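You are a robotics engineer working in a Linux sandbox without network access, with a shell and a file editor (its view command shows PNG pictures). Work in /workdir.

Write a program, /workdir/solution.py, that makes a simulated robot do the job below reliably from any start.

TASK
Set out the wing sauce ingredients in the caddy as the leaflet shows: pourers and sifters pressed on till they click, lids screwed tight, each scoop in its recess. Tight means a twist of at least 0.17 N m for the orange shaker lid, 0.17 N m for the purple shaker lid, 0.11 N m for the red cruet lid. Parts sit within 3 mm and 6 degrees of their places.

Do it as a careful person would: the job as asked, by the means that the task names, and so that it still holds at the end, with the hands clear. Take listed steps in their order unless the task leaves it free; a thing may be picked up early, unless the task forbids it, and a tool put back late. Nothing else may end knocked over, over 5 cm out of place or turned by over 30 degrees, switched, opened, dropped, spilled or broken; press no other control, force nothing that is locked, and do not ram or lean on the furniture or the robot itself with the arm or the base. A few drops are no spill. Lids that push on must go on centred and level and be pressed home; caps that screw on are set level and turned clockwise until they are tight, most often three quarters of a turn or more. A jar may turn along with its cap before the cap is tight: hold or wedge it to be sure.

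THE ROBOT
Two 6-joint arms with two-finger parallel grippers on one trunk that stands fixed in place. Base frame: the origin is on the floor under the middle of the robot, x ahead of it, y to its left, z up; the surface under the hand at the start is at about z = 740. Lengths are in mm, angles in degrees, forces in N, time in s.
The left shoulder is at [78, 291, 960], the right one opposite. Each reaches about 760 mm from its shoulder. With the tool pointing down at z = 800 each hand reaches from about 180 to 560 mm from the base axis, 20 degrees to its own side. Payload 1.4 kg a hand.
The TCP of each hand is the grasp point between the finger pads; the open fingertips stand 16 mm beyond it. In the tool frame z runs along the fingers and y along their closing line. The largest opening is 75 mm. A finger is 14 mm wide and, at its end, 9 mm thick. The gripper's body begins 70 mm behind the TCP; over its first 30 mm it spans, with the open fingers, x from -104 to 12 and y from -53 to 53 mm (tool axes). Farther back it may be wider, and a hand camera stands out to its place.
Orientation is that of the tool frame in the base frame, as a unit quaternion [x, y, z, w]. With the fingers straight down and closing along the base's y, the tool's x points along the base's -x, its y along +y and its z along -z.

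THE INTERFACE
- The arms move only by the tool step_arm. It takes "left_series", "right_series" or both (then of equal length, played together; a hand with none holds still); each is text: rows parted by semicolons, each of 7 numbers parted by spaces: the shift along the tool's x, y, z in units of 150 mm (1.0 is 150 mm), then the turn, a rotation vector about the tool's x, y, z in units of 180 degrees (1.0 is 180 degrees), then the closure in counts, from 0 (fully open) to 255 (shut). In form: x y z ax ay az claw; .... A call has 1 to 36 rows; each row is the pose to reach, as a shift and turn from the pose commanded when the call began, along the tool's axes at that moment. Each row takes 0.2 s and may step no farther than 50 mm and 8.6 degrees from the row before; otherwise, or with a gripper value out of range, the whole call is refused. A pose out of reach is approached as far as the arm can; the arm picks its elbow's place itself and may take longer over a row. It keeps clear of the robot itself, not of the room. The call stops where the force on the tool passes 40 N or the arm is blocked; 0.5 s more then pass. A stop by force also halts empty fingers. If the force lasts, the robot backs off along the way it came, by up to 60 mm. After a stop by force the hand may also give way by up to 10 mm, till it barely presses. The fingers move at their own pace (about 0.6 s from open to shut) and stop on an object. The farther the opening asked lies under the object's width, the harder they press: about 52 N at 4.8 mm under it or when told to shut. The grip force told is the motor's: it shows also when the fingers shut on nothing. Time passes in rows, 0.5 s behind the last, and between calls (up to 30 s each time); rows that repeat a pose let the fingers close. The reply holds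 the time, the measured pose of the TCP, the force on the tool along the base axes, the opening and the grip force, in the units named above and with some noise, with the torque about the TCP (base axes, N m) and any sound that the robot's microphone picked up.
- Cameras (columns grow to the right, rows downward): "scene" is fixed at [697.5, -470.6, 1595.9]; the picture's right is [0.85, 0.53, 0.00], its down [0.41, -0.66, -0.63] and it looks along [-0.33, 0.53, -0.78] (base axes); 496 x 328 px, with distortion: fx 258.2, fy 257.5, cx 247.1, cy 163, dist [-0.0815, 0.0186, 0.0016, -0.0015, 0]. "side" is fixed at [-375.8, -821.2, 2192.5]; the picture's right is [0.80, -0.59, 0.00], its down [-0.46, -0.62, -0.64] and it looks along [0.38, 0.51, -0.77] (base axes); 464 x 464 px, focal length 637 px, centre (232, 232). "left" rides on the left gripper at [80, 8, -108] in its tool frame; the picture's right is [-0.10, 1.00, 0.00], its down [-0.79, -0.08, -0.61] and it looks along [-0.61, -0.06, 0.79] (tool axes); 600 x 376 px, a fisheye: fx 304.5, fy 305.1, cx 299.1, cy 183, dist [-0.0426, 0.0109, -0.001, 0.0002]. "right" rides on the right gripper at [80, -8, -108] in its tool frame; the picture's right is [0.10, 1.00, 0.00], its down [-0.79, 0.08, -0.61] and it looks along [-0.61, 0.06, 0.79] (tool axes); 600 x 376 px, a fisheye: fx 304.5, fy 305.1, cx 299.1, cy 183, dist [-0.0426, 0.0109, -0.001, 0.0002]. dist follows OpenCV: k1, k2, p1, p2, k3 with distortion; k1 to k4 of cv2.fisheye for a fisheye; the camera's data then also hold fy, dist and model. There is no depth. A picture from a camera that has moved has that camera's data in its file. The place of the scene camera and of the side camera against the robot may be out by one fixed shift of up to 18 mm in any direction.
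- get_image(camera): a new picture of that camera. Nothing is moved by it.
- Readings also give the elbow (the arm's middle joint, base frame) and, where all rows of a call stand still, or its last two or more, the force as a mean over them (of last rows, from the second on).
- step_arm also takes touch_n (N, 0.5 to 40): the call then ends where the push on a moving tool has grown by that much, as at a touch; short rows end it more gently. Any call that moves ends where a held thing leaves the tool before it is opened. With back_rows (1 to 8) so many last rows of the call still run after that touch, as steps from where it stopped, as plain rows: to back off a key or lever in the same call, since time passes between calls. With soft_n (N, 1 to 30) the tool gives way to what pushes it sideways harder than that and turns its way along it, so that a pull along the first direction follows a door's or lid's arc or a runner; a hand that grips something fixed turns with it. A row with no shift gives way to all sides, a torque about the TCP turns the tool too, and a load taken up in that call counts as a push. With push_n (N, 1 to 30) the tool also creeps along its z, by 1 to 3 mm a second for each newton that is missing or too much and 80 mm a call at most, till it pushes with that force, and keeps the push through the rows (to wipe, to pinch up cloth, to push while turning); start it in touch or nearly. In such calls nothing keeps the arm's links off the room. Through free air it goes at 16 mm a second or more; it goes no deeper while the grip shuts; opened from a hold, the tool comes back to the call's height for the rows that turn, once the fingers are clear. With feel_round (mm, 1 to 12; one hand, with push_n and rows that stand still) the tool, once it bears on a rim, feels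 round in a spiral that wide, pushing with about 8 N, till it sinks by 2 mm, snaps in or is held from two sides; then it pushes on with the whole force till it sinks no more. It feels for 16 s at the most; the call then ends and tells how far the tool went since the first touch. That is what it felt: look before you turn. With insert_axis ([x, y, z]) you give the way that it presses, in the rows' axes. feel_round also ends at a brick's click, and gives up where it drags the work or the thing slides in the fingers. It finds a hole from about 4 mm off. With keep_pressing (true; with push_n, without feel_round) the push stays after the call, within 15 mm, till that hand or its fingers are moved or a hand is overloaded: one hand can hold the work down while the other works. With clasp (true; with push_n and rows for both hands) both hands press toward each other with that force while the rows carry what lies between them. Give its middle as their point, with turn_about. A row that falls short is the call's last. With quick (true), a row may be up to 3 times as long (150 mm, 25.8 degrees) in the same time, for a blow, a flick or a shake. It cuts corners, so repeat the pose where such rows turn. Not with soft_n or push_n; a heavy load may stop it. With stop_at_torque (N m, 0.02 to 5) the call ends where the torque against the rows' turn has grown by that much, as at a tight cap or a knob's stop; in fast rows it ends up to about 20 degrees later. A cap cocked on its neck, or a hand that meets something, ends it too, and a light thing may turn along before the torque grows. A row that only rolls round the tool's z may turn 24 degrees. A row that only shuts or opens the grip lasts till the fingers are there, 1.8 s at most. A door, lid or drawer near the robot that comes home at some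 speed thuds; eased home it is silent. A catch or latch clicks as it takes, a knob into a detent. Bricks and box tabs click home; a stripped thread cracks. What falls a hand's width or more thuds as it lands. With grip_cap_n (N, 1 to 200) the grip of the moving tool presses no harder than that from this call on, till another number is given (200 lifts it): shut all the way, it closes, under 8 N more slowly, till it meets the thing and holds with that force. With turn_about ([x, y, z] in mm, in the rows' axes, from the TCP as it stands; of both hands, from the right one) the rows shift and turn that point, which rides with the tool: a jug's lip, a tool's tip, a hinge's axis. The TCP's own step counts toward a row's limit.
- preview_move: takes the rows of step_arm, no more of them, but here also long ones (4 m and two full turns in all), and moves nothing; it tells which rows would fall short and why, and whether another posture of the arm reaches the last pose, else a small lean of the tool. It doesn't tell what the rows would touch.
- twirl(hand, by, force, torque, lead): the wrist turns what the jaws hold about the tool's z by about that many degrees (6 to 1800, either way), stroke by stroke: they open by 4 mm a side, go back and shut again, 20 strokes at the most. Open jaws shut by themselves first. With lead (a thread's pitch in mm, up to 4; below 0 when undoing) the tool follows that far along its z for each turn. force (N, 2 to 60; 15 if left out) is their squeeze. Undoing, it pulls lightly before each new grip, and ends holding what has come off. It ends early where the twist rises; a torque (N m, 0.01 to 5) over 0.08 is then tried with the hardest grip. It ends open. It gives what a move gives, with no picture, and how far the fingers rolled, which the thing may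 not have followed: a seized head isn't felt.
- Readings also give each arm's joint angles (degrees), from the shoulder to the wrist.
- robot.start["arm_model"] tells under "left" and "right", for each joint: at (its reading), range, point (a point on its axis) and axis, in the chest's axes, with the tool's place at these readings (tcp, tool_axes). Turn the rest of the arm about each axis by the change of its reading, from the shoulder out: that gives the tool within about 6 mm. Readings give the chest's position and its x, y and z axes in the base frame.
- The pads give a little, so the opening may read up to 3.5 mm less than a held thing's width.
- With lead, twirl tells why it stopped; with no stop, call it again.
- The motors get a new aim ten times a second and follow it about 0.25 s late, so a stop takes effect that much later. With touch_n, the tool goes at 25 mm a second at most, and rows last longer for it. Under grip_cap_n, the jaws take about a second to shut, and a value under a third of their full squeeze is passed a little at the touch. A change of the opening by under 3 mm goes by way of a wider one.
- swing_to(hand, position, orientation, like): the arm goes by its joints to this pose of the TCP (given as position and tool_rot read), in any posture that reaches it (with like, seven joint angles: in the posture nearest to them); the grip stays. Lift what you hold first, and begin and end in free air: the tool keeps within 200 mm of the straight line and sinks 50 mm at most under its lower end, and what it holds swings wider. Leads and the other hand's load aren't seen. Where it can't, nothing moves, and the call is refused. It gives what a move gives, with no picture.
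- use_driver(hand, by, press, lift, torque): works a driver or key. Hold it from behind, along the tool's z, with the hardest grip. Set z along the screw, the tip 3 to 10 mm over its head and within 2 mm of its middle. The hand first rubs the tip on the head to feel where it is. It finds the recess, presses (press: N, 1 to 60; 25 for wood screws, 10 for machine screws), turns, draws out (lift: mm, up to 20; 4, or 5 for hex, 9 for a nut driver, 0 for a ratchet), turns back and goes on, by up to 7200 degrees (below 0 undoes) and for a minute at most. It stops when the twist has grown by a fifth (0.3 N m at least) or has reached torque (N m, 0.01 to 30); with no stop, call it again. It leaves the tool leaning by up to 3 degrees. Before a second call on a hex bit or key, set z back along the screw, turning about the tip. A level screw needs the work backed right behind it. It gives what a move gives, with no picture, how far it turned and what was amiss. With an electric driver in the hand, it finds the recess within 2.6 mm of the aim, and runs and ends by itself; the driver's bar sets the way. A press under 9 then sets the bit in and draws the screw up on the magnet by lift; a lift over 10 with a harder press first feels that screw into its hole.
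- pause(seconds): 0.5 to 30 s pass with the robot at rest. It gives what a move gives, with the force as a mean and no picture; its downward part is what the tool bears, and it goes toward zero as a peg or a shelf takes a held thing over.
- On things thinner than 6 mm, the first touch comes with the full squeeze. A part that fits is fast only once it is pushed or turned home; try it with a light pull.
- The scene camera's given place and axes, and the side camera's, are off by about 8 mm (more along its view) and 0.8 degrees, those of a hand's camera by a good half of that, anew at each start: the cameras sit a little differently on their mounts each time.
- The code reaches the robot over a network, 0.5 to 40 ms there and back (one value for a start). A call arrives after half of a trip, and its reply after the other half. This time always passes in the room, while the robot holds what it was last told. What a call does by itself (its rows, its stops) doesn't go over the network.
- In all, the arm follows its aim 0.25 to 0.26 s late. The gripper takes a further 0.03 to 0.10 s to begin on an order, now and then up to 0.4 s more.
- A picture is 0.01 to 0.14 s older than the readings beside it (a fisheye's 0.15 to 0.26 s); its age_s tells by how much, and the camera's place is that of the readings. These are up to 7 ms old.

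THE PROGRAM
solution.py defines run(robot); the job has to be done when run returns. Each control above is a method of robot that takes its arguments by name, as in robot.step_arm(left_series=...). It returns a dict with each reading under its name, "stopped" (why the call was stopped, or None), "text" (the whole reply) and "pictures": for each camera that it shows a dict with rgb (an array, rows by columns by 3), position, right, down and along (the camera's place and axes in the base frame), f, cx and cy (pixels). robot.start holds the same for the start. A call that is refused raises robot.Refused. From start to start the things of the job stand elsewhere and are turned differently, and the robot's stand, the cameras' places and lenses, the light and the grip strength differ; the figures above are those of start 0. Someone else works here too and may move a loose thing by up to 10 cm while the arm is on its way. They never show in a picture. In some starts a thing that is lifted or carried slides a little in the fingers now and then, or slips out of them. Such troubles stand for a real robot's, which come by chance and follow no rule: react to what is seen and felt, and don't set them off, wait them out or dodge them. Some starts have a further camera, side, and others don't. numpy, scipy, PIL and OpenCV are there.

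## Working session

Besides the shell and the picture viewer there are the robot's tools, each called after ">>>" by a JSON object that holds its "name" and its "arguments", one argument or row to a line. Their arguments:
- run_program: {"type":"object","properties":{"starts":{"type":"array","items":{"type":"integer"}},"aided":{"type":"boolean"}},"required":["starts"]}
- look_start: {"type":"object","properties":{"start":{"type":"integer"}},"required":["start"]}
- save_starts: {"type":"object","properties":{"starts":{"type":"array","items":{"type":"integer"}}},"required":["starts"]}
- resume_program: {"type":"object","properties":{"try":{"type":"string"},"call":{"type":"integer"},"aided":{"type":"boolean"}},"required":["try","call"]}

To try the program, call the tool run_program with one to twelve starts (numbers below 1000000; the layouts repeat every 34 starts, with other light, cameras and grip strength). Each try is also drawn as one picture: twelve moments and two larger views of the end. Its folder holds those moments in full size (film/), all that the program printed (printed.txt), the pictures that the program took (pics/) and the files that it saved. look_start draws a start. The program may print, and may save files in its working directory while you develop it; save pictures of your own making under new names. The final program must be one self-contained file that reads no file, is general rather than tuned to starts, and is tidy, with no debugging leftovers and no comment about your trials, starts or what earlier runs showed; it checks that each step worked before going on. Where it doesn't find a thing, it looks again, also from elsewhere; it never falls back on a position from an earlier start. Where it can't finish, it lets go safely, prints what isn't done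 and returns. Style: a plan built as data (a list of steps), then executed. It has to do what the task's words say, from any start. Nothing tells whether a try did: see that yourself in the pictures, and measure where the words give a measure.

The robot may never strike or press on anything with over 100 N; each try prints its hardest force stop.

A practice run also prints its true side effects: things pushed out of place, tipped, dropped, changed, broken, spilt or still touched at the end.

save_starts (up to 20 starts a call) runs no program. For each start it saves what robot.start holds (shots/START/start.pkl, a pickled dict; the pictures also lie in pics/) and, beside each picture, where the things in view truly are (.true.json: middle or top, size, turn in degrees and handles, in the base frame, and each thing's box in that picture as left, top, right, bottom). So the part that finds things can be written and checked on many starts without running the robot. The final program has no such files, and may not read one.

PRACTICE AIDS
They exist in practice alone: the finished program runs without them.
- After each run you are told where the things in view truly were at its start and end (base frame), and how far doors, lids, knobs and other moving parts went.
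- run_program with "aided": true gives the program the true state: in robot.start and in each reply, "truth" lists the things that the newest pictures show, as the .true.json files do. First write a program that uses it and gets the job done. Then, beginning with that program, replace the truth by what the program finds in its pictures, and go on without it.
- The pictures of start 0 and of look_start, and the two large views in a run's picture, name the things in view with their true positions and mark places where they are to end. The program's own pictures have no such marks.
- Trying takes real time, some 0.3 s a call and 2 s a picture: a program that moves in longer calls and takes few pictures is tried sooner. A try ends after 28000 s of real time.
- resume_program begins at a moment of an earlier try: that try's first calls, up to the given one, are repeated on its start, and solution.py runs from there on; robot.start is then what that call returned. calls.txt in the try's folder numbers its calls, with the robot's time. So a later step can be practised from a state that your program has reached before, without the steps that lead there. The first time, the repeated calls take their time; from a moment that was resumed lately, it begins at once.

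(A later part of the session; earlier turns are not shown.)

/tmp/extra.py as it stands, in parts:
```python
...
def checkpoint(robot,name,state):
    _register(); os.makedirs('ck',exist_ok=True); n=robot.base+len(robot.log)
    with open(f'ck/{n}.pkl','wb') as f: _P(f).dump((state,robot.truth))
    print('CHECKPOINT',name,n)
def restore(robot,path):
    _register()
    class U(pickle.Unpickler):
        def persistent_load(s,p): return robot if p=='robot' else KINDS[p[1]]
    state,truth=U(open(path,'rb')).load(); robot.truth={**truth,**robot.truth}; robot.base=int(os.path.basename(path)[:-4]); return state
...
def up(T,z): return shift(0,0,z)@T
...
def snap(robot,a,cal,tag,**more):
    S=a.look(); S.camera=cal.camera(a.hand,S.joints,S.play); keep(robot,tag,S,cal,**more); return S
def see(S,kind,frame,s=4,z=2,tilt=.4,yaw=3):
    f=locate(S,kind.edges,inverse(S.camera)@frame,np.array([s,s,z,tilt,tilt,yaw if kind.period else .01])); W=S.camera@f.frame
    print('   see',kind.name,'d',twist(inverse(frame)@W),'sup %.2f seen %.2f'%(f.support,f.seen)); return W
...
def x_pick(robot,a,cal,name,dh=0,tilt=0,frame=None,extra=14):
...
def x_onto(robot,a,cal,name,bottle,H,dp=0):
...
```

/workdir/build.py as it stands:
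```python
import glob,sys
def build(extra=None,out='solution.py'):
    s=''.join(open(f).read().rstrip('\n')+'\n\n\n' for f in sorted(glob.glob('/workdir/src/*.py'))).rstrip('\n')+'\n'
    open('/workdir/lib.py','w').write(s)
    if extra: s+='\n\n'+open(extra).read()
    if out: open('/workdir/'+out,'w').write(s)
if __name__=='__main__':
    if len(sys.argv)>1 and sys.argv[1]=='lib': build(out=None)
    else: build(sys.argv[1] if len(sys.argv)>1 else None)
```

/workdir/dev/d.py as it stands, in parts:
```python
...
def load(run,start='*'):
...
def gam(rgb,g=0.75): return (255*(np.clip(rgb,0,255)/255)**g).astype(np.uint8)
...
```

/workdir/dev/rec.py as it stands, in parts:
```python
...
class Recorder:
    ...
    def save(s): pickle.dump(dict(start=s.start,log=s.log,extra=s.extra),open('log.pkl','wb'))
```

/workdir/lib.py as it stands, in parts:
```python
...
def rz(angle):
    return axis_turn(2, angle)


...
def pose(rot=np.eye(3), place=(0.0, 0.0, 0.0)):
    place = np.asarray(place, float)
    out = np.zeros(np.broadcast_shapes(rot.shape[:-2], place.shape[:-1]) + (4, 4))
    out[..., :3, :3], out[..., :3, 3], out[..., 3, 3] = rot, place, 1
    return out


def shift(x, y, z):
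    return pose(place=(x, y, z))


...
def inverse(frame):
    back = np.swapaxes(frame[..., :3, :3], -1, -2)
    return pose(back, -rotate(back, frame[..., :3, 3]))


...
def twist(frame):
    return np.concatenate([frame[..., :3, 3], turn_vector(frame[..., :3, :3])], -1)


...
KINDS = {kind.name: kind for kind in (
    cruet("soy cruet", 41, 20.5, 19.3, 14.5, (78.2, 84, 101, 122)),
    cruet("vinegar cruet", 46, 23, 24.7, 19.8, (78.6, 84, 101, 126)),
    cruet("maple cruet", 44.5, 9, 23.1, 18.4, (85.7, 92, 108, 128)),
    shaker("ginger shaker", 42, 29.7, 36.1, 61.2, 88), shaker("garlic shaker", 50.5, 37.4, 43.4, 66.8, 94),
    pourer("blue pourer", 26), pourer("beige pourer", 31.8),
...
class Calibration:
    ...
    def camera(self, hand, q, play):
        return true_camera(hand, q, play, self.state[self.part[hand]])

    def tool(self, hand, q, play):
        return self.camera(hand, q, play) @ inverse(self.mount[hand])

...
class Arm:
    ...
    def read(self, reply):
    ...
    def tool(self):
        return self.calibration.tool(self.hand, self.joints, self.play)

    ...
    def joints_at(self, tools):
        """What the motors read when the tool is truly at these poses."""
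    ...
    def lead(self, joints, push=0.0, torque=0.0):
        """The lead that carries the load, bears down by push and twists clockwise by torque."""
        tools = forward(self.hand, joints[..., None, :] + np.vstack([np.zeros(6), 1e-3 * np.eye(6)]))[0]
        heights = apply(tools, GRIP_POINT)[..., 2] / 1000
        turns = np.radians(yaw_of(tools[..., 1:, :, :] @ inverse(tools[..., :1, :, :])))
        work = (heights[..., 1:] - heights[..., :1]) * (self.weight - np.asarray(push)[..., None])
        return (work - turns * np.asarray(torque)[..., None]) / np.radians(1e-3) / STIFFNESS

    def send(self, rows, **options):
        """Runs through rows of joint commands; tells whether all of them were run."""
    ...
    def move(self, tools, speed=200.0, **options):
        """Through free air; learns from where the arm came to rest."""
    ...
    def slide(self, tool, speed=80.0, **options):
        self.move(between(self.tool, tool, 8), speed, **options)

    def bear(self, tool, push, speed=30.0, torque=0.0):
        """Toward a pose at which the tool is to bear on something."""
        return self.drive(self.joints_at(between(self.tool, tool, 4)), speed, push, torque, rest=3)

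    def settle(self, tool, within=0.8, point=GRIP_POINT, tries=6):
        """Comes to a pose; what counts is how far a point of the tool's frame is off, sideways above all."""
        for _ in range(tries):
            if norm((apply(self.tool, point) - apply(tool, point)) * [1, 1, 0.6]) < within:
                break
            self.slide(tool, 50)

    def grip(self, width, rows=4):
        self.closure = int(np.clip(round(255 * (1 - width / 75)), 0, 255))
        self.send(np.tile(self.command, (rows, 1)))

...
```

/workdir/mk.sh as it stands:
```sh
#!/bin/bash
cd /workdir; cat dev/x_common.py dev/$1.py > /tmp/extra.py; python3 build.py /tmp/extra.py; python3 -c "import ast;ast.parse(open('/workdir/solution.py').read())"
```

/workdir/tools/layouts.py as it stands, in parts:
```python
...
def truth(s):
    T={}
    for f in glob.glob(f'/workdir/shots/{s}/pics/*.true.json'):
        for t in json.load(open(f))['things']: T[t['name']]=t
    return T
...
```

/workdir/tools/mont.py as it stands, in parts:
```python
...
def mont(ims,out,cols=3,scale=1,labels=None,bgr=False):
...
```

```bash
cd /workdir && head -12 runs/026_start0/printed.txt; python3 - <<'E'
import pickle,numpy as np
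L=pickle.load(open('runs/026_start0/log.pkl','rb'))
for i,(n,k,r,tag) in enumerate(L['log'][:84]):
    T={t['name']:t for t in r.get('truth') or []}
    f=lambda s:(T[s]['centre'],T[s].get('tilt')) if s in T else None
    if i>32: print(i+341,r.get('right_position'),r.get('right_mean force'),r.get('heard'),f('purple shaker lid'),f('white sifter'),f('garlic shaker'))
E
```

```text
w5 2 (0, 0) down [-1.68 -2.71 -6.91] [0.7  0.91 0.22] [ 0. -1.  6.] -> [-3.07 -3.1  -9.  ] [0.84 1.26 0.36] [-1. -1.  4.] 
      up [ 0.03 -0.35  8.71] [-0.52 -0.39 -0.5 ]
w5 2 (2.5, 0) down [ 0.41 -0.24 -0.48] [-0.23 -0.24  3.07] [ 2.  0. 12.] -> [-1.23 -2.57 -9.89] [0.7  1.72 0.76] [ 1. -1.  3.] 
      up [ 1.9  -0.38  7.31] [ 0.04  0.16 -0.49]
w5 2 (0, -2.5) down [-1.07 -2.06 -0.18] [-0.53 -0.04  1.72] [ 0. -1. 12.] -> [-3.45 -4.91 -7.86] [1.13 1.14 0.35] [ 0. -2.  4.] 
      up [-0.37 -2.49 10.54] [ 0.13  0.46 -0.09]
w5 2 (-2, 2) down [-3.02 -0.79 -5.36] [-0.42 -0.71  0.41] [-1.  0.  9.] -> [-3.4  -1.23 -9.43] [1.5  1.42 0.34] [-1.  0.  4.] 
      up [-2.13  1.1   8.88] [ 0.27  0.24 -0.49]
w5 2 (0, 3.5) down [-1.43  2.14  0.5 ] [-0.48 -0.41  2.5 ] [-1.  3. 14.] -> [-1.55  4.03  0.37] [-0.11 -0.24  3.72] [ 1.  3. 14.] 
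      up [-0.72  4.    7.2 ] [ 0.02  0.09 -0.1 ]
w7 3 (0, 0) down [-2.51 -1.99 -5.82] [ 0.61  0.34 -0.03] [-1. -1.  7.] -> [ -1.85  -1.18 -12.41] [0.16 0.88 1.07] [0. 0. 1.] 
      up [-0.71 -1.54 -2.03] [ 0.13  0.15 -2.65]
374 [448.8, 98.7, 877.1] [-0.48, -0.41, 2.5] None ([451.0, 98.0, 858.0], 1) ([452.0, 95.0, 844.0], 1) ([452.0, 94.0, 797.0], 0)
375 [449.4, 99.9, 877.1] [-0.11, -0.24, 3.72] None ([453.0, 98.0, 858.0], 1) ([452.0, 95.0, 844.0], 2) ([452.0, 94.0, 797.0], 0)
376 [449.0, 100.1, 878.6] [-0.34, -0.62, -0.35] None ([452.0, 98.0, 859.0], 1) ([452.0, 95.0, 843.0], 0) ([452.0, 95.0, 797.0], 0)
377 [450.1, 99.9, 883.8] [0.02, 0.09, -0.1] None ([453.0, 98.0, 864.0], 1) ([452.0, 95.0, 843.0], 0) ([452.0, 95.0, 797.0], 0)
378 [451.1, 95.2, 882.4] [0.15, 0.34, -0.15] None ([453.0, 95.0, 862.0], 1) ([452.0, 95.0, 843.0], 0) ([452.0, 95.0, 797.0], 0)
379 [448.4, 95.5, 876.3] [0.77, 0.65, 0.19] None ([451.0, 94.0, 856.0], 1) ([452.0, 95.0, 843.0], 0) ([452.0, 95.0, 797.0], 0)
380 [452.0, 96.4, 883.6] [-0.89, -0.17, -0.49] None ([453.0, 97.0, 864.0], 1) ([452.0, 95.0, 843.0], 0) ([452.0, 95.0, 797.0], 0)
381 [451.1, 97.1, 881.3] [0.13, 0.38, 0.25] None ([455.0, 95.0, 861.0], 1) ([452.0, 95.0, 843.0], 0) ([452.0, 95.0, 797.0], 0)
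382 [449.6, 96.4, 880.6] [0.36, 0.14, -0.35] None ([453.0, 94.0, 861.0], 1) ([452.0, 95.0, 843.0], 0) ([452.0, 95.0, 797.0], 0)
383 [447.7, 95.1, 870.7] [0.61, 0.34, -0.03] None ([451.0, 93.0, 851.0], 2) ([452.0, 94.0, 844.0], 0) ([452.0, 94.0, 797.0], 0)
384 [449.2, 95.2, 864.1] [0.16, 0.88, 1.07] None ([453.0, 93.0, 845.0], 1) ([453.0, 93.0, 844.0], 1) ([452.0, 94.0, 797.0], 1)
385 [449.3, 95.8, 865.0] [-0.04, 0.07, -1.8] None ([453.0, 93.0, 845.0], 1) ([453.0, 93.0, 844.0], 1) ([452.0, 94.0, 797.0], 1)
386 [449.8, 95.4, 874.4] [0.13, 0.15, -2.65] None ([453.0, 94.0, 854.0], 1) ([453.0, 93.0, 853.0], 1) ([452.0, 94.0, 806.0], 1)
387 [451.7, 93.5, 876.4] [-0.07, 0.28, -2.01] None ([453.0, 94.0, 856.0], 1) ([453.0, 93.0, 855.0], 1) ([452.0, 94.0, 809.0], 1)
388 [452.2, 93.0, 874.1] [1.02, 1.09, -1.64] None ([453.0, 93.0, 854.0], 1) ([453.0, 93.0, 853.0], 1) ([452.0, 93.0, 806.0], 1)
389 [450.2, 95.0, 874.8] [0.49, 0.53, -2.42] None ([453.0, 93.0, 854.0], 1) ([453.0, 93.0, 853.0], 1) ([452.0, 93.0, 806.0], 1)
390 [451.3, 94.3, 877.1] [0.77, 0.28, -2.48] None ([453.0, 93.0, 856.0], 1) ([453.0, 93.0, 855.0], 1) ([453.0, 93.0, 809.0], 1)
391 [450.4, 95.6, 877.2] [1.2, 0.89, -2.39] None ([453.0, 94.0, 857.0], 1) ([453.0, 93.0, 856.0], 1) ([453.0, 94.0, 809.0], 1)
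392 [451.5, 95.3, 878.0] [-1.09, -0.4, -1.92] None ([454.0, 93.0, 857.0], 1) ([454.0, 93.0, 856.0], 1) ([454.0, 94.0, 810.0], 1)
393 [450.5, 96.6, 879.1] [0.65, 0.67, -2.14] None ([454.0, 94.0, 858.0], 1) ([454.0, 94.0, 857.0], 1) ([453.0, 95.0, 811.0], 1)
394 [450.4, 94.8, 870.8] [-0.24, 0.24, -1.4] None ([453.0, 93.0, 851.0], 1) ([453.0, 93.0, 850.0], 1) ([452.0, 93.0, 803.0], 1)
395 [449.0, 93.9, 866.7] [1.27, 1.26, 0.2] None ([452.0, 92.0, 847.0], 2) ([451.0, 94.0, 843.0], 0) ([451.0, 94.0, 797.0], 0)
396 [451.3, 97.0, 878.3] [-0.42, -0.32, -0.42] None ([454.0, 95.0, 858.0], 1) ([453.0, 95.0, 845.0], 6) ([452.0, 94.0, 797.0], 1)
397 [457.2, 101.4, 900.1] [0.23, 0.32, -0.41] None ([460.0, 101.0, 880.0], 3) ([452.0, 94.0, 843.0], 0) ([451.0, 94.0, 797.0], 0)
398 [454.2, 98.1, 891.2] [1.13, 0.6, 0.25] None ([457.0, 98.0, 871.0], 3) ([452.0, 94.0, 843.0], 0) ([451.0, 94.0, 797.0], 0)
399 [450.4, 95.6, 885.6] [-0.46, -0.34, -0.16] None ([453.0, 95.0, 866.0], 2) ([452.0, 94.0, 843.0], 0) ([451.0, 94.0, 797.0], 0)
400 [452.4, 96.3, 888.9] [-0.28, -0.4, -0.34] None ([455.0, 96.0, 869.0], 2) ([452.0, 94.0, 843.0], 0) ([451.0, 94.0, 797.0], 0)
401 [449.7, 95.2, 882.5] [0.66, 0.48, 0.11] None ([453.0, 94.0, 863.0], 2) ([452.0, 94.0, 843.0], 0) ([451.0, 94.0, 797.0], 0)
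402 [450.2, 94.7, 882.5] [0.22, 0.07, -0.32] None ([453.0, 94.0, 863.0], 2) ([452.0, 94.0, 843.0], 0) ([451.0, 94.0, 797.0], 0)
403 [449.6, 95.2, 882.6] [-0.65, -1.03, -0.12] None ([452.0, 94.0, 863.0], 2) ([452.0, 94.0, 843.0], 0) ([451.0, 94.0, 797.0], 0)
404 [449.0, 93.7, 879.9] [0.7, 0.57, -0.26] None ([451.0, 93.0, 860.0], 1) ([452.0, 94.0, 843.0], 0) ([451.0, 94.0, 797.0], 0)
405 [448.8, 93.9, 875.3] [0.36, 0.16, 1.28] None ([452.0, 93.0, 856.0], 1) ([451.0, 94.0, 845.0], 7) ([451.0, 94.0, 797.0], 0)
406 [448.8, 92.3, 866.5] [1.47, 1.71, 1.01] None ([452.0, 91.0, 847.0], 1) ([452.0, 92.0, 844.0], 1) ([452.0, 94.0, 798.0], 2)
407 [448.6, 94.4, 869.6] [-0.1, 0.35, -0.59] None ([452.0, 92.0, 850.0], 1) ([452.0, 94.0, 846.0], 2) ([452.0, 95.0, 797.0], 0)
408 [450.5, 95.6, 886.1] [0.67, 0.59, -0.28] None ([454.0, 94.0, 866.0], 1) ([452.0, 95.0, 843.0], 0) ([452.0, 95.0, 797.0], 0)
409 [446.9, 99.8, 885.1] [-0.11, -0.53, 0.34] None ([450.0, 98.0, 865.0], 1) ([452.0, 95.0, 843.0], 0) ([452.0, 95.0, 797.0], 0)
410 [447.9, 99.9, 880.7] [-0.09, -0.46, 0.31] None ([451.0, 99.0, 861.0], 1) ([452.0, 95.0, 843.0], 0) ([452.0, 95.0, 797.0], 0)
411 [446.6, 99.0, 879.0] [1.12, 0.81, 0.01] None ([450.0, 97.0, 859.0], 1) ([452.0, 95.0, 844.0], 1) ([452.0, 95.0, 797.0], 0)
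412 [446.2, 98.9, 879.4] [-0.96, -0.49, 0.2] None ([450.0, 97.0, 860.0], 1) ([452.0, 95.0, 843.0], 0) ([452.0, 95.0, 797.0], 0)
413 [448.4, 100.1, 882.7] [0.46, 0.22, -0.28] None ([451.0, 99.0, 863.0], 2) ([452.0, 95.0, 843.0], 0) ([452.0, 95.0, 797.0], 0)
414 [447.6, 100.2, 881.7] [0.01, -0.11, -0.03] None ([451.0, 99.0, 862.0], 2) ([452.0, 95.0, 843.0], 0) ([452.0, 95.0, 797.0], 0)
415 [447.6, 99.1, 880.9] [-0.04, -0.15, 0.37] None ([450.0, 98.0, 861.0], 1) ([452.0, 95.0, 843.0], 0) ([452.0, 95.0, 797.0], 0)
416 [446.5, 99.0, 877.2] [-0.23, -0.63, 4.02] None ([450.0, 97.0, 858.0], 1) ([452.0, 95.0, 844.0], 3) ([452.0, 95.0, 797.0], 0)
417 [447.1, 98.5, 876.1] [0.08, 0.5, 3.68] None ([451.0, 97.0, 857.0], 1) ([452.0, 95.0, 844.0], 5) ([452.0, 95.0, 797.0], 0)
418 [447.2, 98.4, 879.4] [-0.45, -0.64, 0.04] None ([450.0, 97.0, 860.0], 1) ([452.0, 95.0, 843.0], 0) ([452.0, 95.0, 797.0], 0)
419 [447.6, 100.1, 886.1] [0.73, 0.55, -0.14] None ([451.0, 98.0, 866.0], 1) ([452.0, 95.0, 843.0], 0) ([452.0, 95.0, 797.0], 0)
420 [450.3, 100.1, 887.0] [-0.89, -0.95, -0.37] None ([452.0, 100.0, 867.0], 2) ([452.0, 95.0, 843.0], 0) ([452.0, 95.0, 797.0], 0)
421 [449.1, 101.7, 883.4] [0.47, 0.12, 0.55] None ([452.0, 100.0, 864.0], 2) ([452.0, 95.0, 843.0], 0) ([452.0, 95.0, 797.0], 0)
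422 [449.7, 99.8, 881.6] [-0.48, -0.32, -0.1] None ([453.0, 99.0, 862.0], 1) ([452.0, 95.0, 843.0], 0) ([452.0, 95.0, 797.0], 0)
423 [449.5, 100.6, 880.1] [-0.28, -0.12, -0.2] None ([453.0, 99.0, 860.0], 1) ([452.0, 95.0, 843.0], 0) ([452.0, 95.0, 797.0], 0)
424 [448.7, 99.6, 877.5] [-0.04, -0.52, 2.99] None ([452.0, 98.0, 858.0], 1) ([452.0, 95.0, 844.0], 5) ([452.0, 95.0, 797.0], 0)
```

```bash
cd /workdir
cat > dev/x8.py <<'E'
def wiggle(a,T,R,p,rows=32,per=8):
    k=np.arange(1,rows+1); r=R*(0.25+0.75*k/rows); ang=2*np.pi*k/per
    way=a.joints_at(np.array([shift(x,y,0)@T for x,y in zip(r*np.cos(ang),r*np.sin(ang))]+[T]*4))
    a.send(way+a.lead(way,p))
def run(robot):
    robot=Recorder(robot); cal,arms,H,G=restore(robot,'/workdir/runs/025_start0/ck/299.pkl'); a=arms['right']; n='white sifter'
    rel=lambda:twist(inverse(G)@a.tool@H); tr=lambda m:(robot.truth[m]['centre'],robot.truth[m]['yaw'],robot.truth[m].get('tilt'))
    try:
        for z,p in ((-1,0),(-3,1),(-5,3),(-5,6),(-5,9),(-5,11),(-5,13),(-5,15),(-5,17),(-5,19)):
            ok=a.bear(up(G,z)@inverse(H),p); print(z,p,rel()[:3],a.force,a.heard,a.stop or '',tr(n))
            if not ok: break
        a.heard=''; a.bear(up(G,-5)@inverse(H),0); print(rel(),a.force); a.grip(56); F=a.tool@H; a.slide(up(a.tool,40)); S=snap(robot,a,cal,n,frame=F); F=see(S,KINDS[n],F,1,2); print('sifter at',twist(inverse(G)@F))
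        n='purple shaker lid'; H=x_pick(robot,a,cal,n,0,40); H,G=x_onto(robot,a,cal,n,'garlic shaker',H,25); G=shift(0,-.8,0)@G; a.settle(up(G,7)@inverse(H),.6); checkpoint(robot,n+' over',(cal,arms,H,G))
        a.bear(up(G,1)@inverse(H),0); print(rel(),a.force)
        for k in range(3):
            wiggle(a,up(G,1)@inverse(H),5,2); print('wiggle',rel(),a.force,tr(n))
            if rel()[2]<-2: break
        else: return
        z=-9.5; a.bear(up(G,z)@inverse(H),2); print('down',rel(),a.force,tr(n)); snap(robot,a,cal,n,frame=a.tool@H); checkpoint(robot,n+' on',(cal,arms,H,G))
        total=0; step=10
        for stroke in range(14):
            ang=0
            while ang<55:
                ang+=step; total+=step; z=max(-9.5-total/360*3,-14)
                ok=a.bear(up(G,z)@pose(rz(-ang))@inverse(H),2,60); m=[a.moment[2]]
                if a.moment[2]>0.09 or step<10:
                    for _ in range(2): a.read(robot.pause(seconds=0.5)); m.append(a.moment[2])
                if np.mean(m)>0.1: step=3
                print(stroke,total,ang,rel()[[0,1,2,5]],a.force,np.array(m),a.heard,a.stop or '',tr(n),robot.truth['garlic shaker']['yaw'],robot.truth['bamboo caddy']['yaw'])
                if a.heard or not ok or np.mean(m)>1.5: return
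            ang=-rel()[5]; zz=rel()[2]; a.bear(up(G,zz)@pose(rz(-ang))@inverse(H),0); a.grip(62); a.move(up(G,zz)@pose(rz(np.linspace(-ang,0,11)))@inverse(H),100); a.settle(up(G,z)@inverse(H),1.2); a.grip(0); checkpoint(robot,n+' regrip',(cal,arms,H,G))
    finally: robot.save()
E
./mk.sh x8
```

```text
(no output)
```

>>> {"name": "resume_program", "arguments": {
  "try": "025_start0",
  "call": 299,
  "aided": true
}}

```text
start 0: the program ran to its end; ended at 589 s after 162 calls; force stops 0; side effects: cd lid garlic is still touched; picture: runs/027_start0/film.png
truly, at the start (base frame, mm): bamboo caddy middle [380.0, 159.0, 757.0], turned -91.0 degrees; soy cruet middle [434.0, 489.0, 805.0], turned -63.0 degrees; vinegar cruet middle [303.0, 439.0, 807.0], turned 92.0 degrees; ginger shaker middle [295.0, 616.0, 784.0], turned 0.0 degrees; garlic shaker middle [614.0, 501.0, 787.0], turned -62.0 degrees; maple cruet middle [528.0, 499.0, 808.0], turned 59.0 degrees; half tablespoon scoop middle [345.0, -57.0, 752.0], turned -99.0 degrees; half teaspoon scoop middle [402.0, -312.0, 748.0], turned -61.0 degrees; teaspoon scoop middle [264.0, -183.0, 752.0], turned -73.0 degrees; tablespoon scoop middle [220.0, -35.0, 750.0], turned -180.0 degrees; blue pourer middle [277.0, -313.0, 754.0], turned 118.0 degrees; beige pourer middle [528.0, -92.0, 758.0], turned 131.0 degrees; yellow sifter middle [528.0, -316.0, 745.0], turned -118.0 degrees; orange shaker lid middle [540.0, 106.0, 750.0], turned 82.0 degrees; white sifter middle [455.0, -72.0, 749.0], turned -90.0 degrees; purple shaker lid middle [620.0, -169.0, 750.0], turned -39.0 degrees
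truly, at the end (base frame, mm): bamboo caddy middle [378.0, 161.0, 757.0], turned -93.0 degrees; soy cruet middle [456.0, 284.0, 811.0], turned -94.0 degrees; vinegar cruet middle [454.0, 222.0, 813.0], turned 49.0 degrees; ginger shaker middle [453.0, 161.0, 794.0], turned -93.0 degrees; garlic shaker middle [449.0, 95.0, 797.0], turned -99.0 degrees; maple cruet middle [528.0, 499.0, 808.0], turned 59.0 degrees; half tablespoon scoop middle [345.0, -57.0, 752.0], turned -99.0 degrees; half teaspoon scoop middle [402.0, -312.0, 748.0], turned -61.0 degrees; teaspoon scoop middle [264.0, -183.0, 752.0], turned -73.0 degrees; tablespoon scoop middle [220.0, -35.0, 750.0], turned -180.0 degrees; blue pourer middle [277.0, -313.0, 754.0], turned 118.0 degrees; beige pourer middle [528.0, -92.0, 758.0], turned 131.0 degrees; yellow sifter middle [528.0, -316.0, 745.0], turned -118.0 degrees; orange shaker lid middle [540.0, 106.0, 750.0], turned 82.0 degrees; white sifter middle [449.0, 96.0, 843.0], turned -137.0 degrees; purple shaker lid middle [448.0, 96.0, 841.0], turned -80.0 degrees
9.59] [-0.54 -0.7   0.8 ] [0.02]   ([452.0, 95.0, 842.0], 54.0, 0) -97.0 -91.0
5 340 40 [  0.4   -0.99 -12.96 -39.61] [-0.75 -1.11  1.72] [0.05]   ([453.0, 95.0, 842.0], 43.0, 0) -97.0 -91.0
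5 350 50 [  0.25  -1.39 -12.9  -49.38] [-0.15 -0.21  1.78] [0.02]   ([452.0, 95.0, 842.0], 34.0, 0) -97.0 -91.0
5 360 60 [  0.25  -1.46 -12.59 -59.61] [-0.2  -0.96  0.96] [0.02]   ([452.0, 95.0, 841.0], 23.0, 0) -97.0 -91.0
CHECKPOINT purple shaker lid regrip 420
6 370 10 [  0.22  -1.14 -12.32  -9.66] [-0.06 -1.09  4.01] [0.08]   ([453.0, 95.0, 841.0], 14.0, 0) -97.0 -91.0
6 380 20 [ -0.11  -1.42 -12.3  -19.55] [ 0.02 -0.08  2.79] [0.03]   ([453.0, 95.0, 841.0], 4.0, 0) -97.0 -91.0
6 390 30 [ -0.11  -1.35 -12.48 -29.4 ] [-0.26 -0.51  2.93] [0.03]   ([452.0, 95.0, 841.0], -6.0, 0) -97.0 -91.0
6 400 40 [ -0.48  -1.74 -12.83 -39.82] [-0.73 -1.12  1.7 ] [0.01]   ([452.0, 95.0, 841.0], -16.0, 0) -97.0 -91.0
6 410 50 [ -0.4   -1.01 -12.47 -49.71] [-0.85 -1.46  1.22] [0.]   ([453.0, 95.0, 841.0], -26.0, 0) -97.0 -91.0
6 420 60 [ -0.04  -0.89 -12.68 -59.73] [-1.43 -2.11  1.97] [0.03]   ([453.0, 95.0, 841.0], -36.0, 0) -97.0 -91.0
CHECKPOINT purple shaker lid regrip 432
7 430 10 [  1.3   -0.71 -13.14  -9.64] [ 0.66 -0.01  4.13] [0.03]   ([453.0, 95.0, 841.0], -45.0, 0) -97.0 -91.0
7 440 20 [  0.95  -0.5  -13.31 -19.5 ] [ 0.57 -0.02  2.71] [0.07]   ([452.0, 95.0, 841.0], -55.0, 0) -97.0 -91.0
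7 450 30 [  0.75  -0.75 -13.29 -28.63] [ 0.37 -0.46  0.94] [0.17 0.17 0.2 ]   ([452.0, 95.0, 841.0], -64.0, 0) -97.0 -91.0
7 453 33 [  0.66  -0.74 -13.57 -31.63] [-0.27 -1.76  1.33] [0.24 0.23 0.18]   ([452.0, 95.0, 841.0], -67.0, 0) -97.0 -91.0
7 456 36 [  0.55  -1.01 -13.54 -34.66] [ 1.37 -0.23  1.75] [0.29 0.28 0.29]   ([452.0, 95.0, 841.0], -70.0, 0) -97.0 -91.0
7 459 39 [  0.67  -1.07 -13.81 -37.49] [-0.21 -1.75  1.89] [0.29 0.35 0.24]   ([452.0, 95.0, 841.0], -73.0, 0) -97.0 -91.0
7 462 42 [  0.72  -0.89 -13.59 -40.36] [ 0.55 -1.09  1.83] [0.3  0.26 0.28]   ([452.0, 95.0, 841.0], -76.0, 0) -97.0 -91.0
7 465 45 [  0.73  -0.97 -13.66 -43.11] [-0.15 -1.84  1.86] [0.42 0.4  0.42]   ([452.0, 95.0, 841.0], -78.0, 0) -97.0 -91.0
7 468 48 [  0.51  -0.75 -13.72 -43.54] [ 0.58 -3.21  1.96] [1.01 1.01 0.96]   ([452.0, 95.0, 841.0], -79.0, 0) -97.0 -91.0
7 471 51 [  0.51  -0.39 -13.83 -44.73] [ 1.53 -4.02  2.23] [1.39 1.38 1.36]   ([452.0, 95.0, 841.0], -79.0, 1) -97.0 -91.0
7 474 54 [ -2.52   0.67 -13.89 -46.73] [ 1.46 -4.26  2.39] [1.53 1.48 1.51]   ([448.0, 96.0, 841.0], -80.0, 1) -99.0 -93.0
```

```bash
cd /workdir && grep -v "see \|caddy d" runs/027_start0/printed.txt | cut -c1-170 | head -90
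```

```text
-1 0 [-0.27 -0.48 -0.66] [ 0.26 -0.07  2.06]   ([453.0, 96.0, 848.0], -129.0, 1)
-3 1 [ 0.1  -0.36 -1.4 ] [-1.42 -1.42  0.95]   ([453.0, 96.0, 848.0], -129.0, 1)
-5 3 [ 1.74 -0.41 -3.57] [-1.09 -0.89  3.29]   ([452.0, 95.0, 847.0], -129.0, 2)
-5 6 [ 3.08 -0.88 -8.5 ] [-0.66 -0.04  7.43] snap  ([452.0, 94.0, 842.0], -129.0, 1)
-5 9 [ 3.8  -1.09 -9.27] [-0.12  0.36  9.58] snap  ([452.0, 94.0, 842.0], -129.0, 0)
-5 11 [ 4.3  -0.95 -9.59] [0.39 0.63 9.56] snap  ([452.0, 94.0, 842.0], -129.0, 0)
-5 13 [  5.31  -0.75 -10.8 ] [-0.38 -0.22 11.88] snap  ([452.0, 94.0, 842.0], -129.0, 0)
-5 15 [  6.    -1.29 -11.67] [ 0.16  0.24 13.97] snap  ([452.0, 94.0, 842.0], -129.0, 0)
-5 17 [  6.58  -1.49 -12.44] [ 0.13  0.57 15.03] snap  ([452.0, 94.0, 842.0], -129.0, 0)
-5 19 [  6.91  -1.47 -13.24] [-0.86 -0.19 16.96] snap  ([452.0, 94.0, 842.0], -129.0, 0)
[ 2.5  -0.42 -6.1  -0.18 -0.54  0.18] [-0.73  0.16 -0.3 ]
sifter at [ 1.23 -0.56 -4.97  0.15 -0.07  0.04]
at         tool [ 604.94 -166.87  762.12] F [-0.86 -0.44  0.11] M [ 0.02 -0.02  0.02] w 64.3  []
shut       tool [ 604.95 -166.86  762.14] F [-0.14 -0.29  0.33] M [ 0.    0.04 -0.01] w 49.0  []
held [-0.34 -0.26 -0.83 -0.09  0.12 -0.05]
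lifted     tool [ 604.15 -166.9   810.16] F [-0.32 -0.22 -0.3 ] M [-0.02 -0.03 -0.01] w 49.1  []
   bottle [62.79 73.66  9.99  0.    0.    0.78] 0.458751801668604 0.8563995837669096
   bottle [62.22 73.9  10.06  0.02 -0.01 -0.17] 0.5569255681452664 0.8366285119667014
   bottle [62.15 73.98 10.1   0.05 -0.02  0.18] 0.6606144282505524 0.5483870967741935
over [-0.92  0.36  3.92  0.09  0.12 -0.11]
CHECKPOINT purple shaker lid over 351
[-0.34  0.19  1.19 -0.08  0.22 -0.03] [ 0.05  0.03 -0.01]
wiggle [-2.12 -1.27 -8.54 -0.58  0.76  0.3 ] [ 1.25  1.69 -0.35] ([452.0, 93.0, 845.0], 19.0, 1)
down [-1.23 -0.57 -9.16 -0.3   0.35 -0.01] [0.61 0.   4.75] ([452.0, 94.0, 845.0], 19.0, 0)
CHECKPOINT purple shaker lid on 356
0 10 10 [ 0.01 -1.46 -9.23 -9.58] [-0.16  0.41  3.18] [0.]   ([452.0, 95.0, 844.0], 9.0, 0) -94.0 -91.0
0 20 20 [ -0.2   -0.97  -9.51 -19.71] [0.2  0.03 3.55] [0.02]   ([452.0, 95.0, 844.0], -1.0, 0) -95.0 -91.0
0 30 30 [ -0.57  -1.02  -9.48 -29.76] [-0.18 -0.49  2.21] [0.02]   ([452.0, 95.0, 844.0], -11.0, 0) -95.0 -91.0
0 40 40 [ -0.86  -0.95 -10.13 -39.77] [ 0.32 -0.16  2.44] [0.01]   ([452.0, 95.0, 844.0], -21.0, 0) -96.0 -91.0
0 50 50 [ -0.84  -1.33  -9.84 -49.82] [ 0.12 -0.43  2.14] [0.06]   ([452.0, 95.0, 844.0], -31.0, 0) -97.0 -91.0
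0 60 60 [ -0.34  -1.85  -9.76 -59.8 ] [-1.06 -1.03  1.87] [0.05]   ([452.0, 94.0, 844.0], -41.0, 0) -97.0 -91.0
CHECKPOINT purple shaker lid regrip 366
1 70 10 [  0.22  -1.05 -10.34  -9.45] [0.42 0.43 2.68] [0.01]   ([452.0, 94.0, 844.0], -50.0, 0) -97.0 -91.0
1 80 20 [  0.22  -1.41 -10.42 -19.7 ] [1.03 0.61 2.7 ] [0.04]   ([452.0, 95.0, 844.0], -60.0, 0) -97.0 -91.0
1 90 30 [  0.33  -1.84 -10.74 -29.58] [-0.72 -0.58  1.29] [0.02]   ([453.0, 95.0, 844.0], -70.0, 0) -97.0 -91.0
1 100 40 [ -0.08  -1.22 -11.08 -39.29] [-0.6  -0.98  2.25] [0.08]   ([452.0, 95.0, 844.0], -79.0, 0) -97.0 -91.0
1 110 50 [ -0.19  -1.15 -11.08 -49.64] [-0.07 -0.73  0.92] [0.05]   ([452.0, 95.0, 844.0], -90.0, 0) -97.0 -91.0
1 120 60 [  0.4   -1.21 -10.9  -59.76] [ 0.09 -0.9   0.49] [0.05]   ([453.0, 95.0, 844.0], -100.0, 0) -97.0 -91.0
CHECKPOINT purple shaker lid regrip 376
2 130 10 [  0.19  -1.15 -10.83  -9.3 ] [0.74 0.66 2.1 ] [0.06]   ([452.0, 94.0, 843.0], -109.0, 0) -97.0 -91.0
2 140 20 [  0.1   -1.2  -10.72 -19.57] [0.78 0.3  1.68] [0.06]   ([452.0, 94.0, 843.0], -119.0, 0) -97.0 -91.0
2 150 30 [  0.2   -1.19 -10.99 -29.62] [-0.13 -0.51  1.14] [0.02]   ([452.0, 95.0, 843.0], -129.0, 0) -97.0 -91.0
2 160 40 [ -0.1   -1.18 -11.47 -39.45] [ 0.02 -0.32  2.05] [0.]   ([452.0, 95.0, 843.0], -139.0, 0) -97.0 -91.0
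2 170 50 [  0.23  -0.92 -11.38 -49.79] [-0.32 -0.98  1.06] [0.06]   ([452.0, 95.0, 843.0], -149.0, 0) -97.0 -91.0
2 180 60 [  0.26  -1.24 -11.31 -59.51] [-0.96 -1.11  1.38] [0.03]   ([452.0, 95.0, 843.0], -159.0, 0) -97.0 -91.0
CHECKPOINT purple shaker lid regrip 387
3 190 10 [  0.23  -0.77 -11.03  -9.71] [1.   0.6  2.96] [0.07]   ([452.0, 95.0, 843.0], -168.0, 0) -97.0 -91.0
3 200 20 [  0.52  -0.85 -11.12 -19.32] [-0.19 -0.63  3.29] [0.05]   ([452.0, 95.0, 843.0], -178.0, 0) -97.0 -91.0
3 210 30 [  0.21  -1.06 -11.37 -29.72] [ 0.21 -0.07  0.73] [0.03]   ([452.0, 95.0, 843.0], 172.0, 0) -97.0 -91.0
3 220 40 [  0.35  -0.96 -11.82 -40.15] [-0.42 -0.82  1.37] [0.05]   ([452.0, 95.0, 843.0], 161.0, 0) -97.0 -91.0
3 230 50 [  0.38  -1.17 -11.84 -49.75] [-0.4  -1.26  1.69] [0.02]   ([452.0, 95.0, 843.0], 152.0, 0) -97.0 -91.0
3 240 60 [  0.04  -1.15 -11.73 -59.86] [-0.39 -1.55  1.84] [0.01]   ([452.0, 95.0, 842.0], 142.0, 0) -97.0 -91.0
CHECKPOINT purple shaker lid regrip 399
4 250 10 [  0.53  -1.05 -11.34  -9.38] [0.9  1.15 2.5 ] [0.06]   ([452.0, 94.0, 842.0], 133.0, 0) -97.0 -91.0
4 260 20 [  0.53  -0.71 -11.53 -19.58] [0.8  0.21 2.41] [0.03]   ([452.0, 95.0, 842.0], 123.0, 0) -97.0 -91.0
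4 270 30 [  0.48  -0.94 -11.38 -29.74] [ 0.65 -0.18  1.65] [0.06]   ([452.0, 95.0, 842.0], 113.0, 0) -97.0 -91.0
4 280 40 [  0.61  -1.08 -12.17 -39.56] [-0.42 -0.79  2.88] [0.05]   ([452.0, 95.0, 842.0], 103.0, 0) -97.0 -91.0
4 290 50 [  0.56  -0.93 -12.   -49.6 ] [-0.55 -1.48  1.63] [0.05]   ([452.0, 95.0, 842.0], 93.0, 0) -97.0 -91.0
4 300 60 [  0.44  -1.27 -12.15 -59.5 ] [-0.78 -1.03  1.71] [0.03]   ([452.0, 95.0, 842.0], 83.0, 0) -97.0 -91.0
CHECKPOINT purple shaker lid regrip 409
5 310 10 [  0.3   -0.37 -12.24  -9.66] [ 0.46 -0.06  2.31] [0.03]   ([452.0, 95.0, 842.0], 73.0, 0) -97.0 -91.0
5 320 20 [  0.52  -0.67 -12.32 -19.84] [ 0.19 -0.56  2.49] [0.05]   ([452.0, 95.0, 842.0], 63.0, 0) -97.0 -91.0
5 330 30 [  0.36  -1.1  -12.59 -29.59] [-0.54 -0.7   0.8 ] [0.02]   ([452.0, 95.0, 842.0], 54.0, 0) -97.0 -91.0
5 340 40 [  0.4   -0.99 -12.96 -39.61] [-0.75 -1.11  1.72] [0.05]   ([453.0, 95.0, 842.0], 43.0, 0) -97.0 -91.0
5 350 50 [  0.25  -1.39 -12.9  -49.38] [-0.15 -0.21  1.78] [0.02]   ([452.0, 95.0, 842.0], 34.0, 0) -97.0 -91.0
5 360 60 [  0.25  -1.46 -12.59 -59.61] [-0.2  -0.96  0.96] [0.02]   ([452.0, 95.0, 841.0], 23.0, 0) -97.0 -91.0
CHECKPOINT purple shaker lid regrip 420
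6 370 10 [  0.22  -1.14 -12.32  -9.66] [-0.06 -1.09  4.01] [0.08]   ([453.0, 95.0, 841.0], 14.0, 0) -97.0 -91.0
6 380 20 [ -0.11  -1.42 -12.3  -19.55] [ 0.02 -0.08  2.79] [0.03]   ([453.0, 95.0, 841.0], 4.0, 0) -97.0 -91.0
6 390 30 [ -0.11  -1.35 -12.48 -29.4 ] [-0.26 -0.51  2.93] [0.03]   ([452.0, 95.0, 841.0], -6.0, 0) -97.0 -91.0
6 400 40 [ -0.48  -1.74 -12.83 -39.82] [-0.73 -1.12  1.7 ] [0.01]   ([452.0, 95.0, 841.0], -16.0, 0) -97.0 -91.0
6 410 50 [ -0.4   -1.01 -12.47 -49.71] [-0.85 -1.46  1.22] [0.]   ([453.0, 95.0, 841.0], -26.0, 0) -97.0 -91.0
6 420 60 [ -0.04  -0.89 -12.68 -59.73] [-1.43 -2.11  1.97] [0.03]   ([453.0, 95.0, 841.0], -36.0, 0) -97.0 -91.0
CHECKPOINT purple shaker lid regrip 432
7 430 10 [  1.3   -0.71 -13.14  -9.64] [ 0.66 -0.01  4.13] [0.03]   ([453.0, 95.0, 841.0], -45.0, 0) -97.0 -91.0
7 440 20 [  0.95  -0.5  -13.31 -19.5 ] [ 0.57 -0.02  2.71] [0.07]   ([452.0, 95.0, 841.0], -55.0, 0) -97.0 -91.0
7 450 30 [  0.75  -0.75 -13.29 -28.63] [ 0.37 -0.46  0.94] [0.17 0.17 0.2 ]   ([452.0, 95.0, 841.0], -64.0, 0) -97.0 -91.0
7 453 33 [  0.66  -0.74 -13.57 -31.63] [-0.27 -1.76  1.33] [0.24 0.23 0.18]   ([452.0, 95.0, 841.0], -67.0, 0) -97.0 -91.0
7 456 36 [  0.55  -1.01 -13.54 -34.66] [ 1.37 -0.23  1.75] [0.29 0.28 0.29]   ([452.0, 95.0, 841.0], -70.0, 0) -97.0 -91.0
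7 459 39 [  0.67  -1.07 -13.81 -37.49] [-0.21 -1.75  1.89] [0.29 0.35 0.24]   ([452.0, 95.0, 841.0], -73.0, 0) -97.0 -91.0
7 462 42 [  0.72  -0.89 -13.59 -40.36] [ 0.55 -1.09  1.83] [0.3  0.26 0.28]   ([452.0, 95.0, 841.0], -76.0, 0) -97.0 -91.0
7 465 45 [  0.73  -0.97 -13.66 -43.11] [-0.15 -1.84  1.86] [0.42 0.4  0.42]   ([452.0, 95.0, 841.0], -78.0, 0) -97.0 -91.0
7 468 48 [  0.51  -0.75 -13.72 -43.54] [ 0.58 -3.21  1.96] [1.01 1.01 0.96]   ([452.0, 95.0, 841.0], -79.0, 0) -97.0 -91.0
7 471 51 [  0.51  -0.39 -13.83 -44.73] [ 1.53 -4.02  2.23] [1.39 1.38 1.36]   ([452.0, 95.0, 841.0], -79.0, 1) -97.0 -91.0
7 474 54 [ -2.52   0.67 -13.89 -46.73] [ 1.46 -4.26  2.39] [1.53 1.48 1.51]   ([448.0, 96.0, 841.0], -80.0, 1) -99.0 -93.0
```

```bash
cd /workdir
python3 build.py lib; python3 - <<'E'
import sys; sys.path.insert(0,'/workdir/dev')
from d import *
shots,cal,F=load(14,9)
print(len(shots),[S.tag for S in shots])
mont([gam(S.rgb) for S in shots if S.tag=='survey']+[gam(S.rgb) for S in shots[:12:6]],'view/a.png',3,0.85)
for S in shots: print(S.tag,S.hand,S.camera[:3,3],S.camera[:3,2])
E
```

```text
22 ['cal', 'cal', 'cal', 'cal', 'cal', 'cal', 'cal', 'cal', 'cal', 'cal', 'cal', 'cal', 'survey', 'survey', 'survey', 'survey', 'survey', 'survey', 'survey', 'survey', 'survey', 'survey']
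cal right [259.63  37.77 991.31] [ 0.81  0.36 -0.46]
cal right [ 410.78  -62.84 1004.19] [-0.05  0.91 -0.42]
cal right [ 345.3   -21.27 1009.13] [ 0.45  0.76 -0.46]
cal right [ 402.33  -62.34 1035.88] [-0.08  0.9  -0.42]
cal right [ 375.61  -12.32 1016.12] [ 0.07  0.91 -0.41]
cal right [ 398.95  -35.67 1018.24] [ 0.2   0.86 -0.47]
cal left [ 251.7   194.7  1085.26] [ 0.64 -0.08 -0.76]
cal left [ 330.93  366.2  1031.8 ] [ 0.38 -0.55 -0.75]
cal left [ 285.72  316.96 1023.91] [ 0.59 -0.56 -0.59]
cal left [ 180.11  111.42 1006.87] [ 0.77  0.33 -0.55]
cal left [ 313.58  226.1  1057.34] [ 0.41 -0.38 -0.83]
cal left [ 373.24  289.41 1037.74] [ 0.26 -0.55 -0.79]
survey left [ 268.4   300.   1065.83] [ 0.46 -0.06 -0.89]
survey left [ 212.08  501.21 1093.38] [ 0.46  0.51 -0.73]
survey left [ 388.33  531.08 1040.27] [ 0.76  0.46 -0.46]
survey left [ 418.94  367.29 1055.93] [ 0.84  0.1  -0.53]
survey left [ 421.23  179.12 1054.79] [ 0.74 -0.31 -0.6 ]
survey right [ 215.04  -31.15 1071.59] [ 0.28  0.62 -0.73]
survey right [ 251.29 -195.53 1081.62] [ 0.44  0.31 -0.84]
survey right [ 276.06 -397.7  1064.19] [ 0.44 -0.13 -0.89]
survey right [ 425.3  -336.32 1072.96] [ 0.8  -0.02 -0.6 ]
survey right [ 428.57 -165.31 1055.83] [ 0.77  0.35 -0.54]
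```

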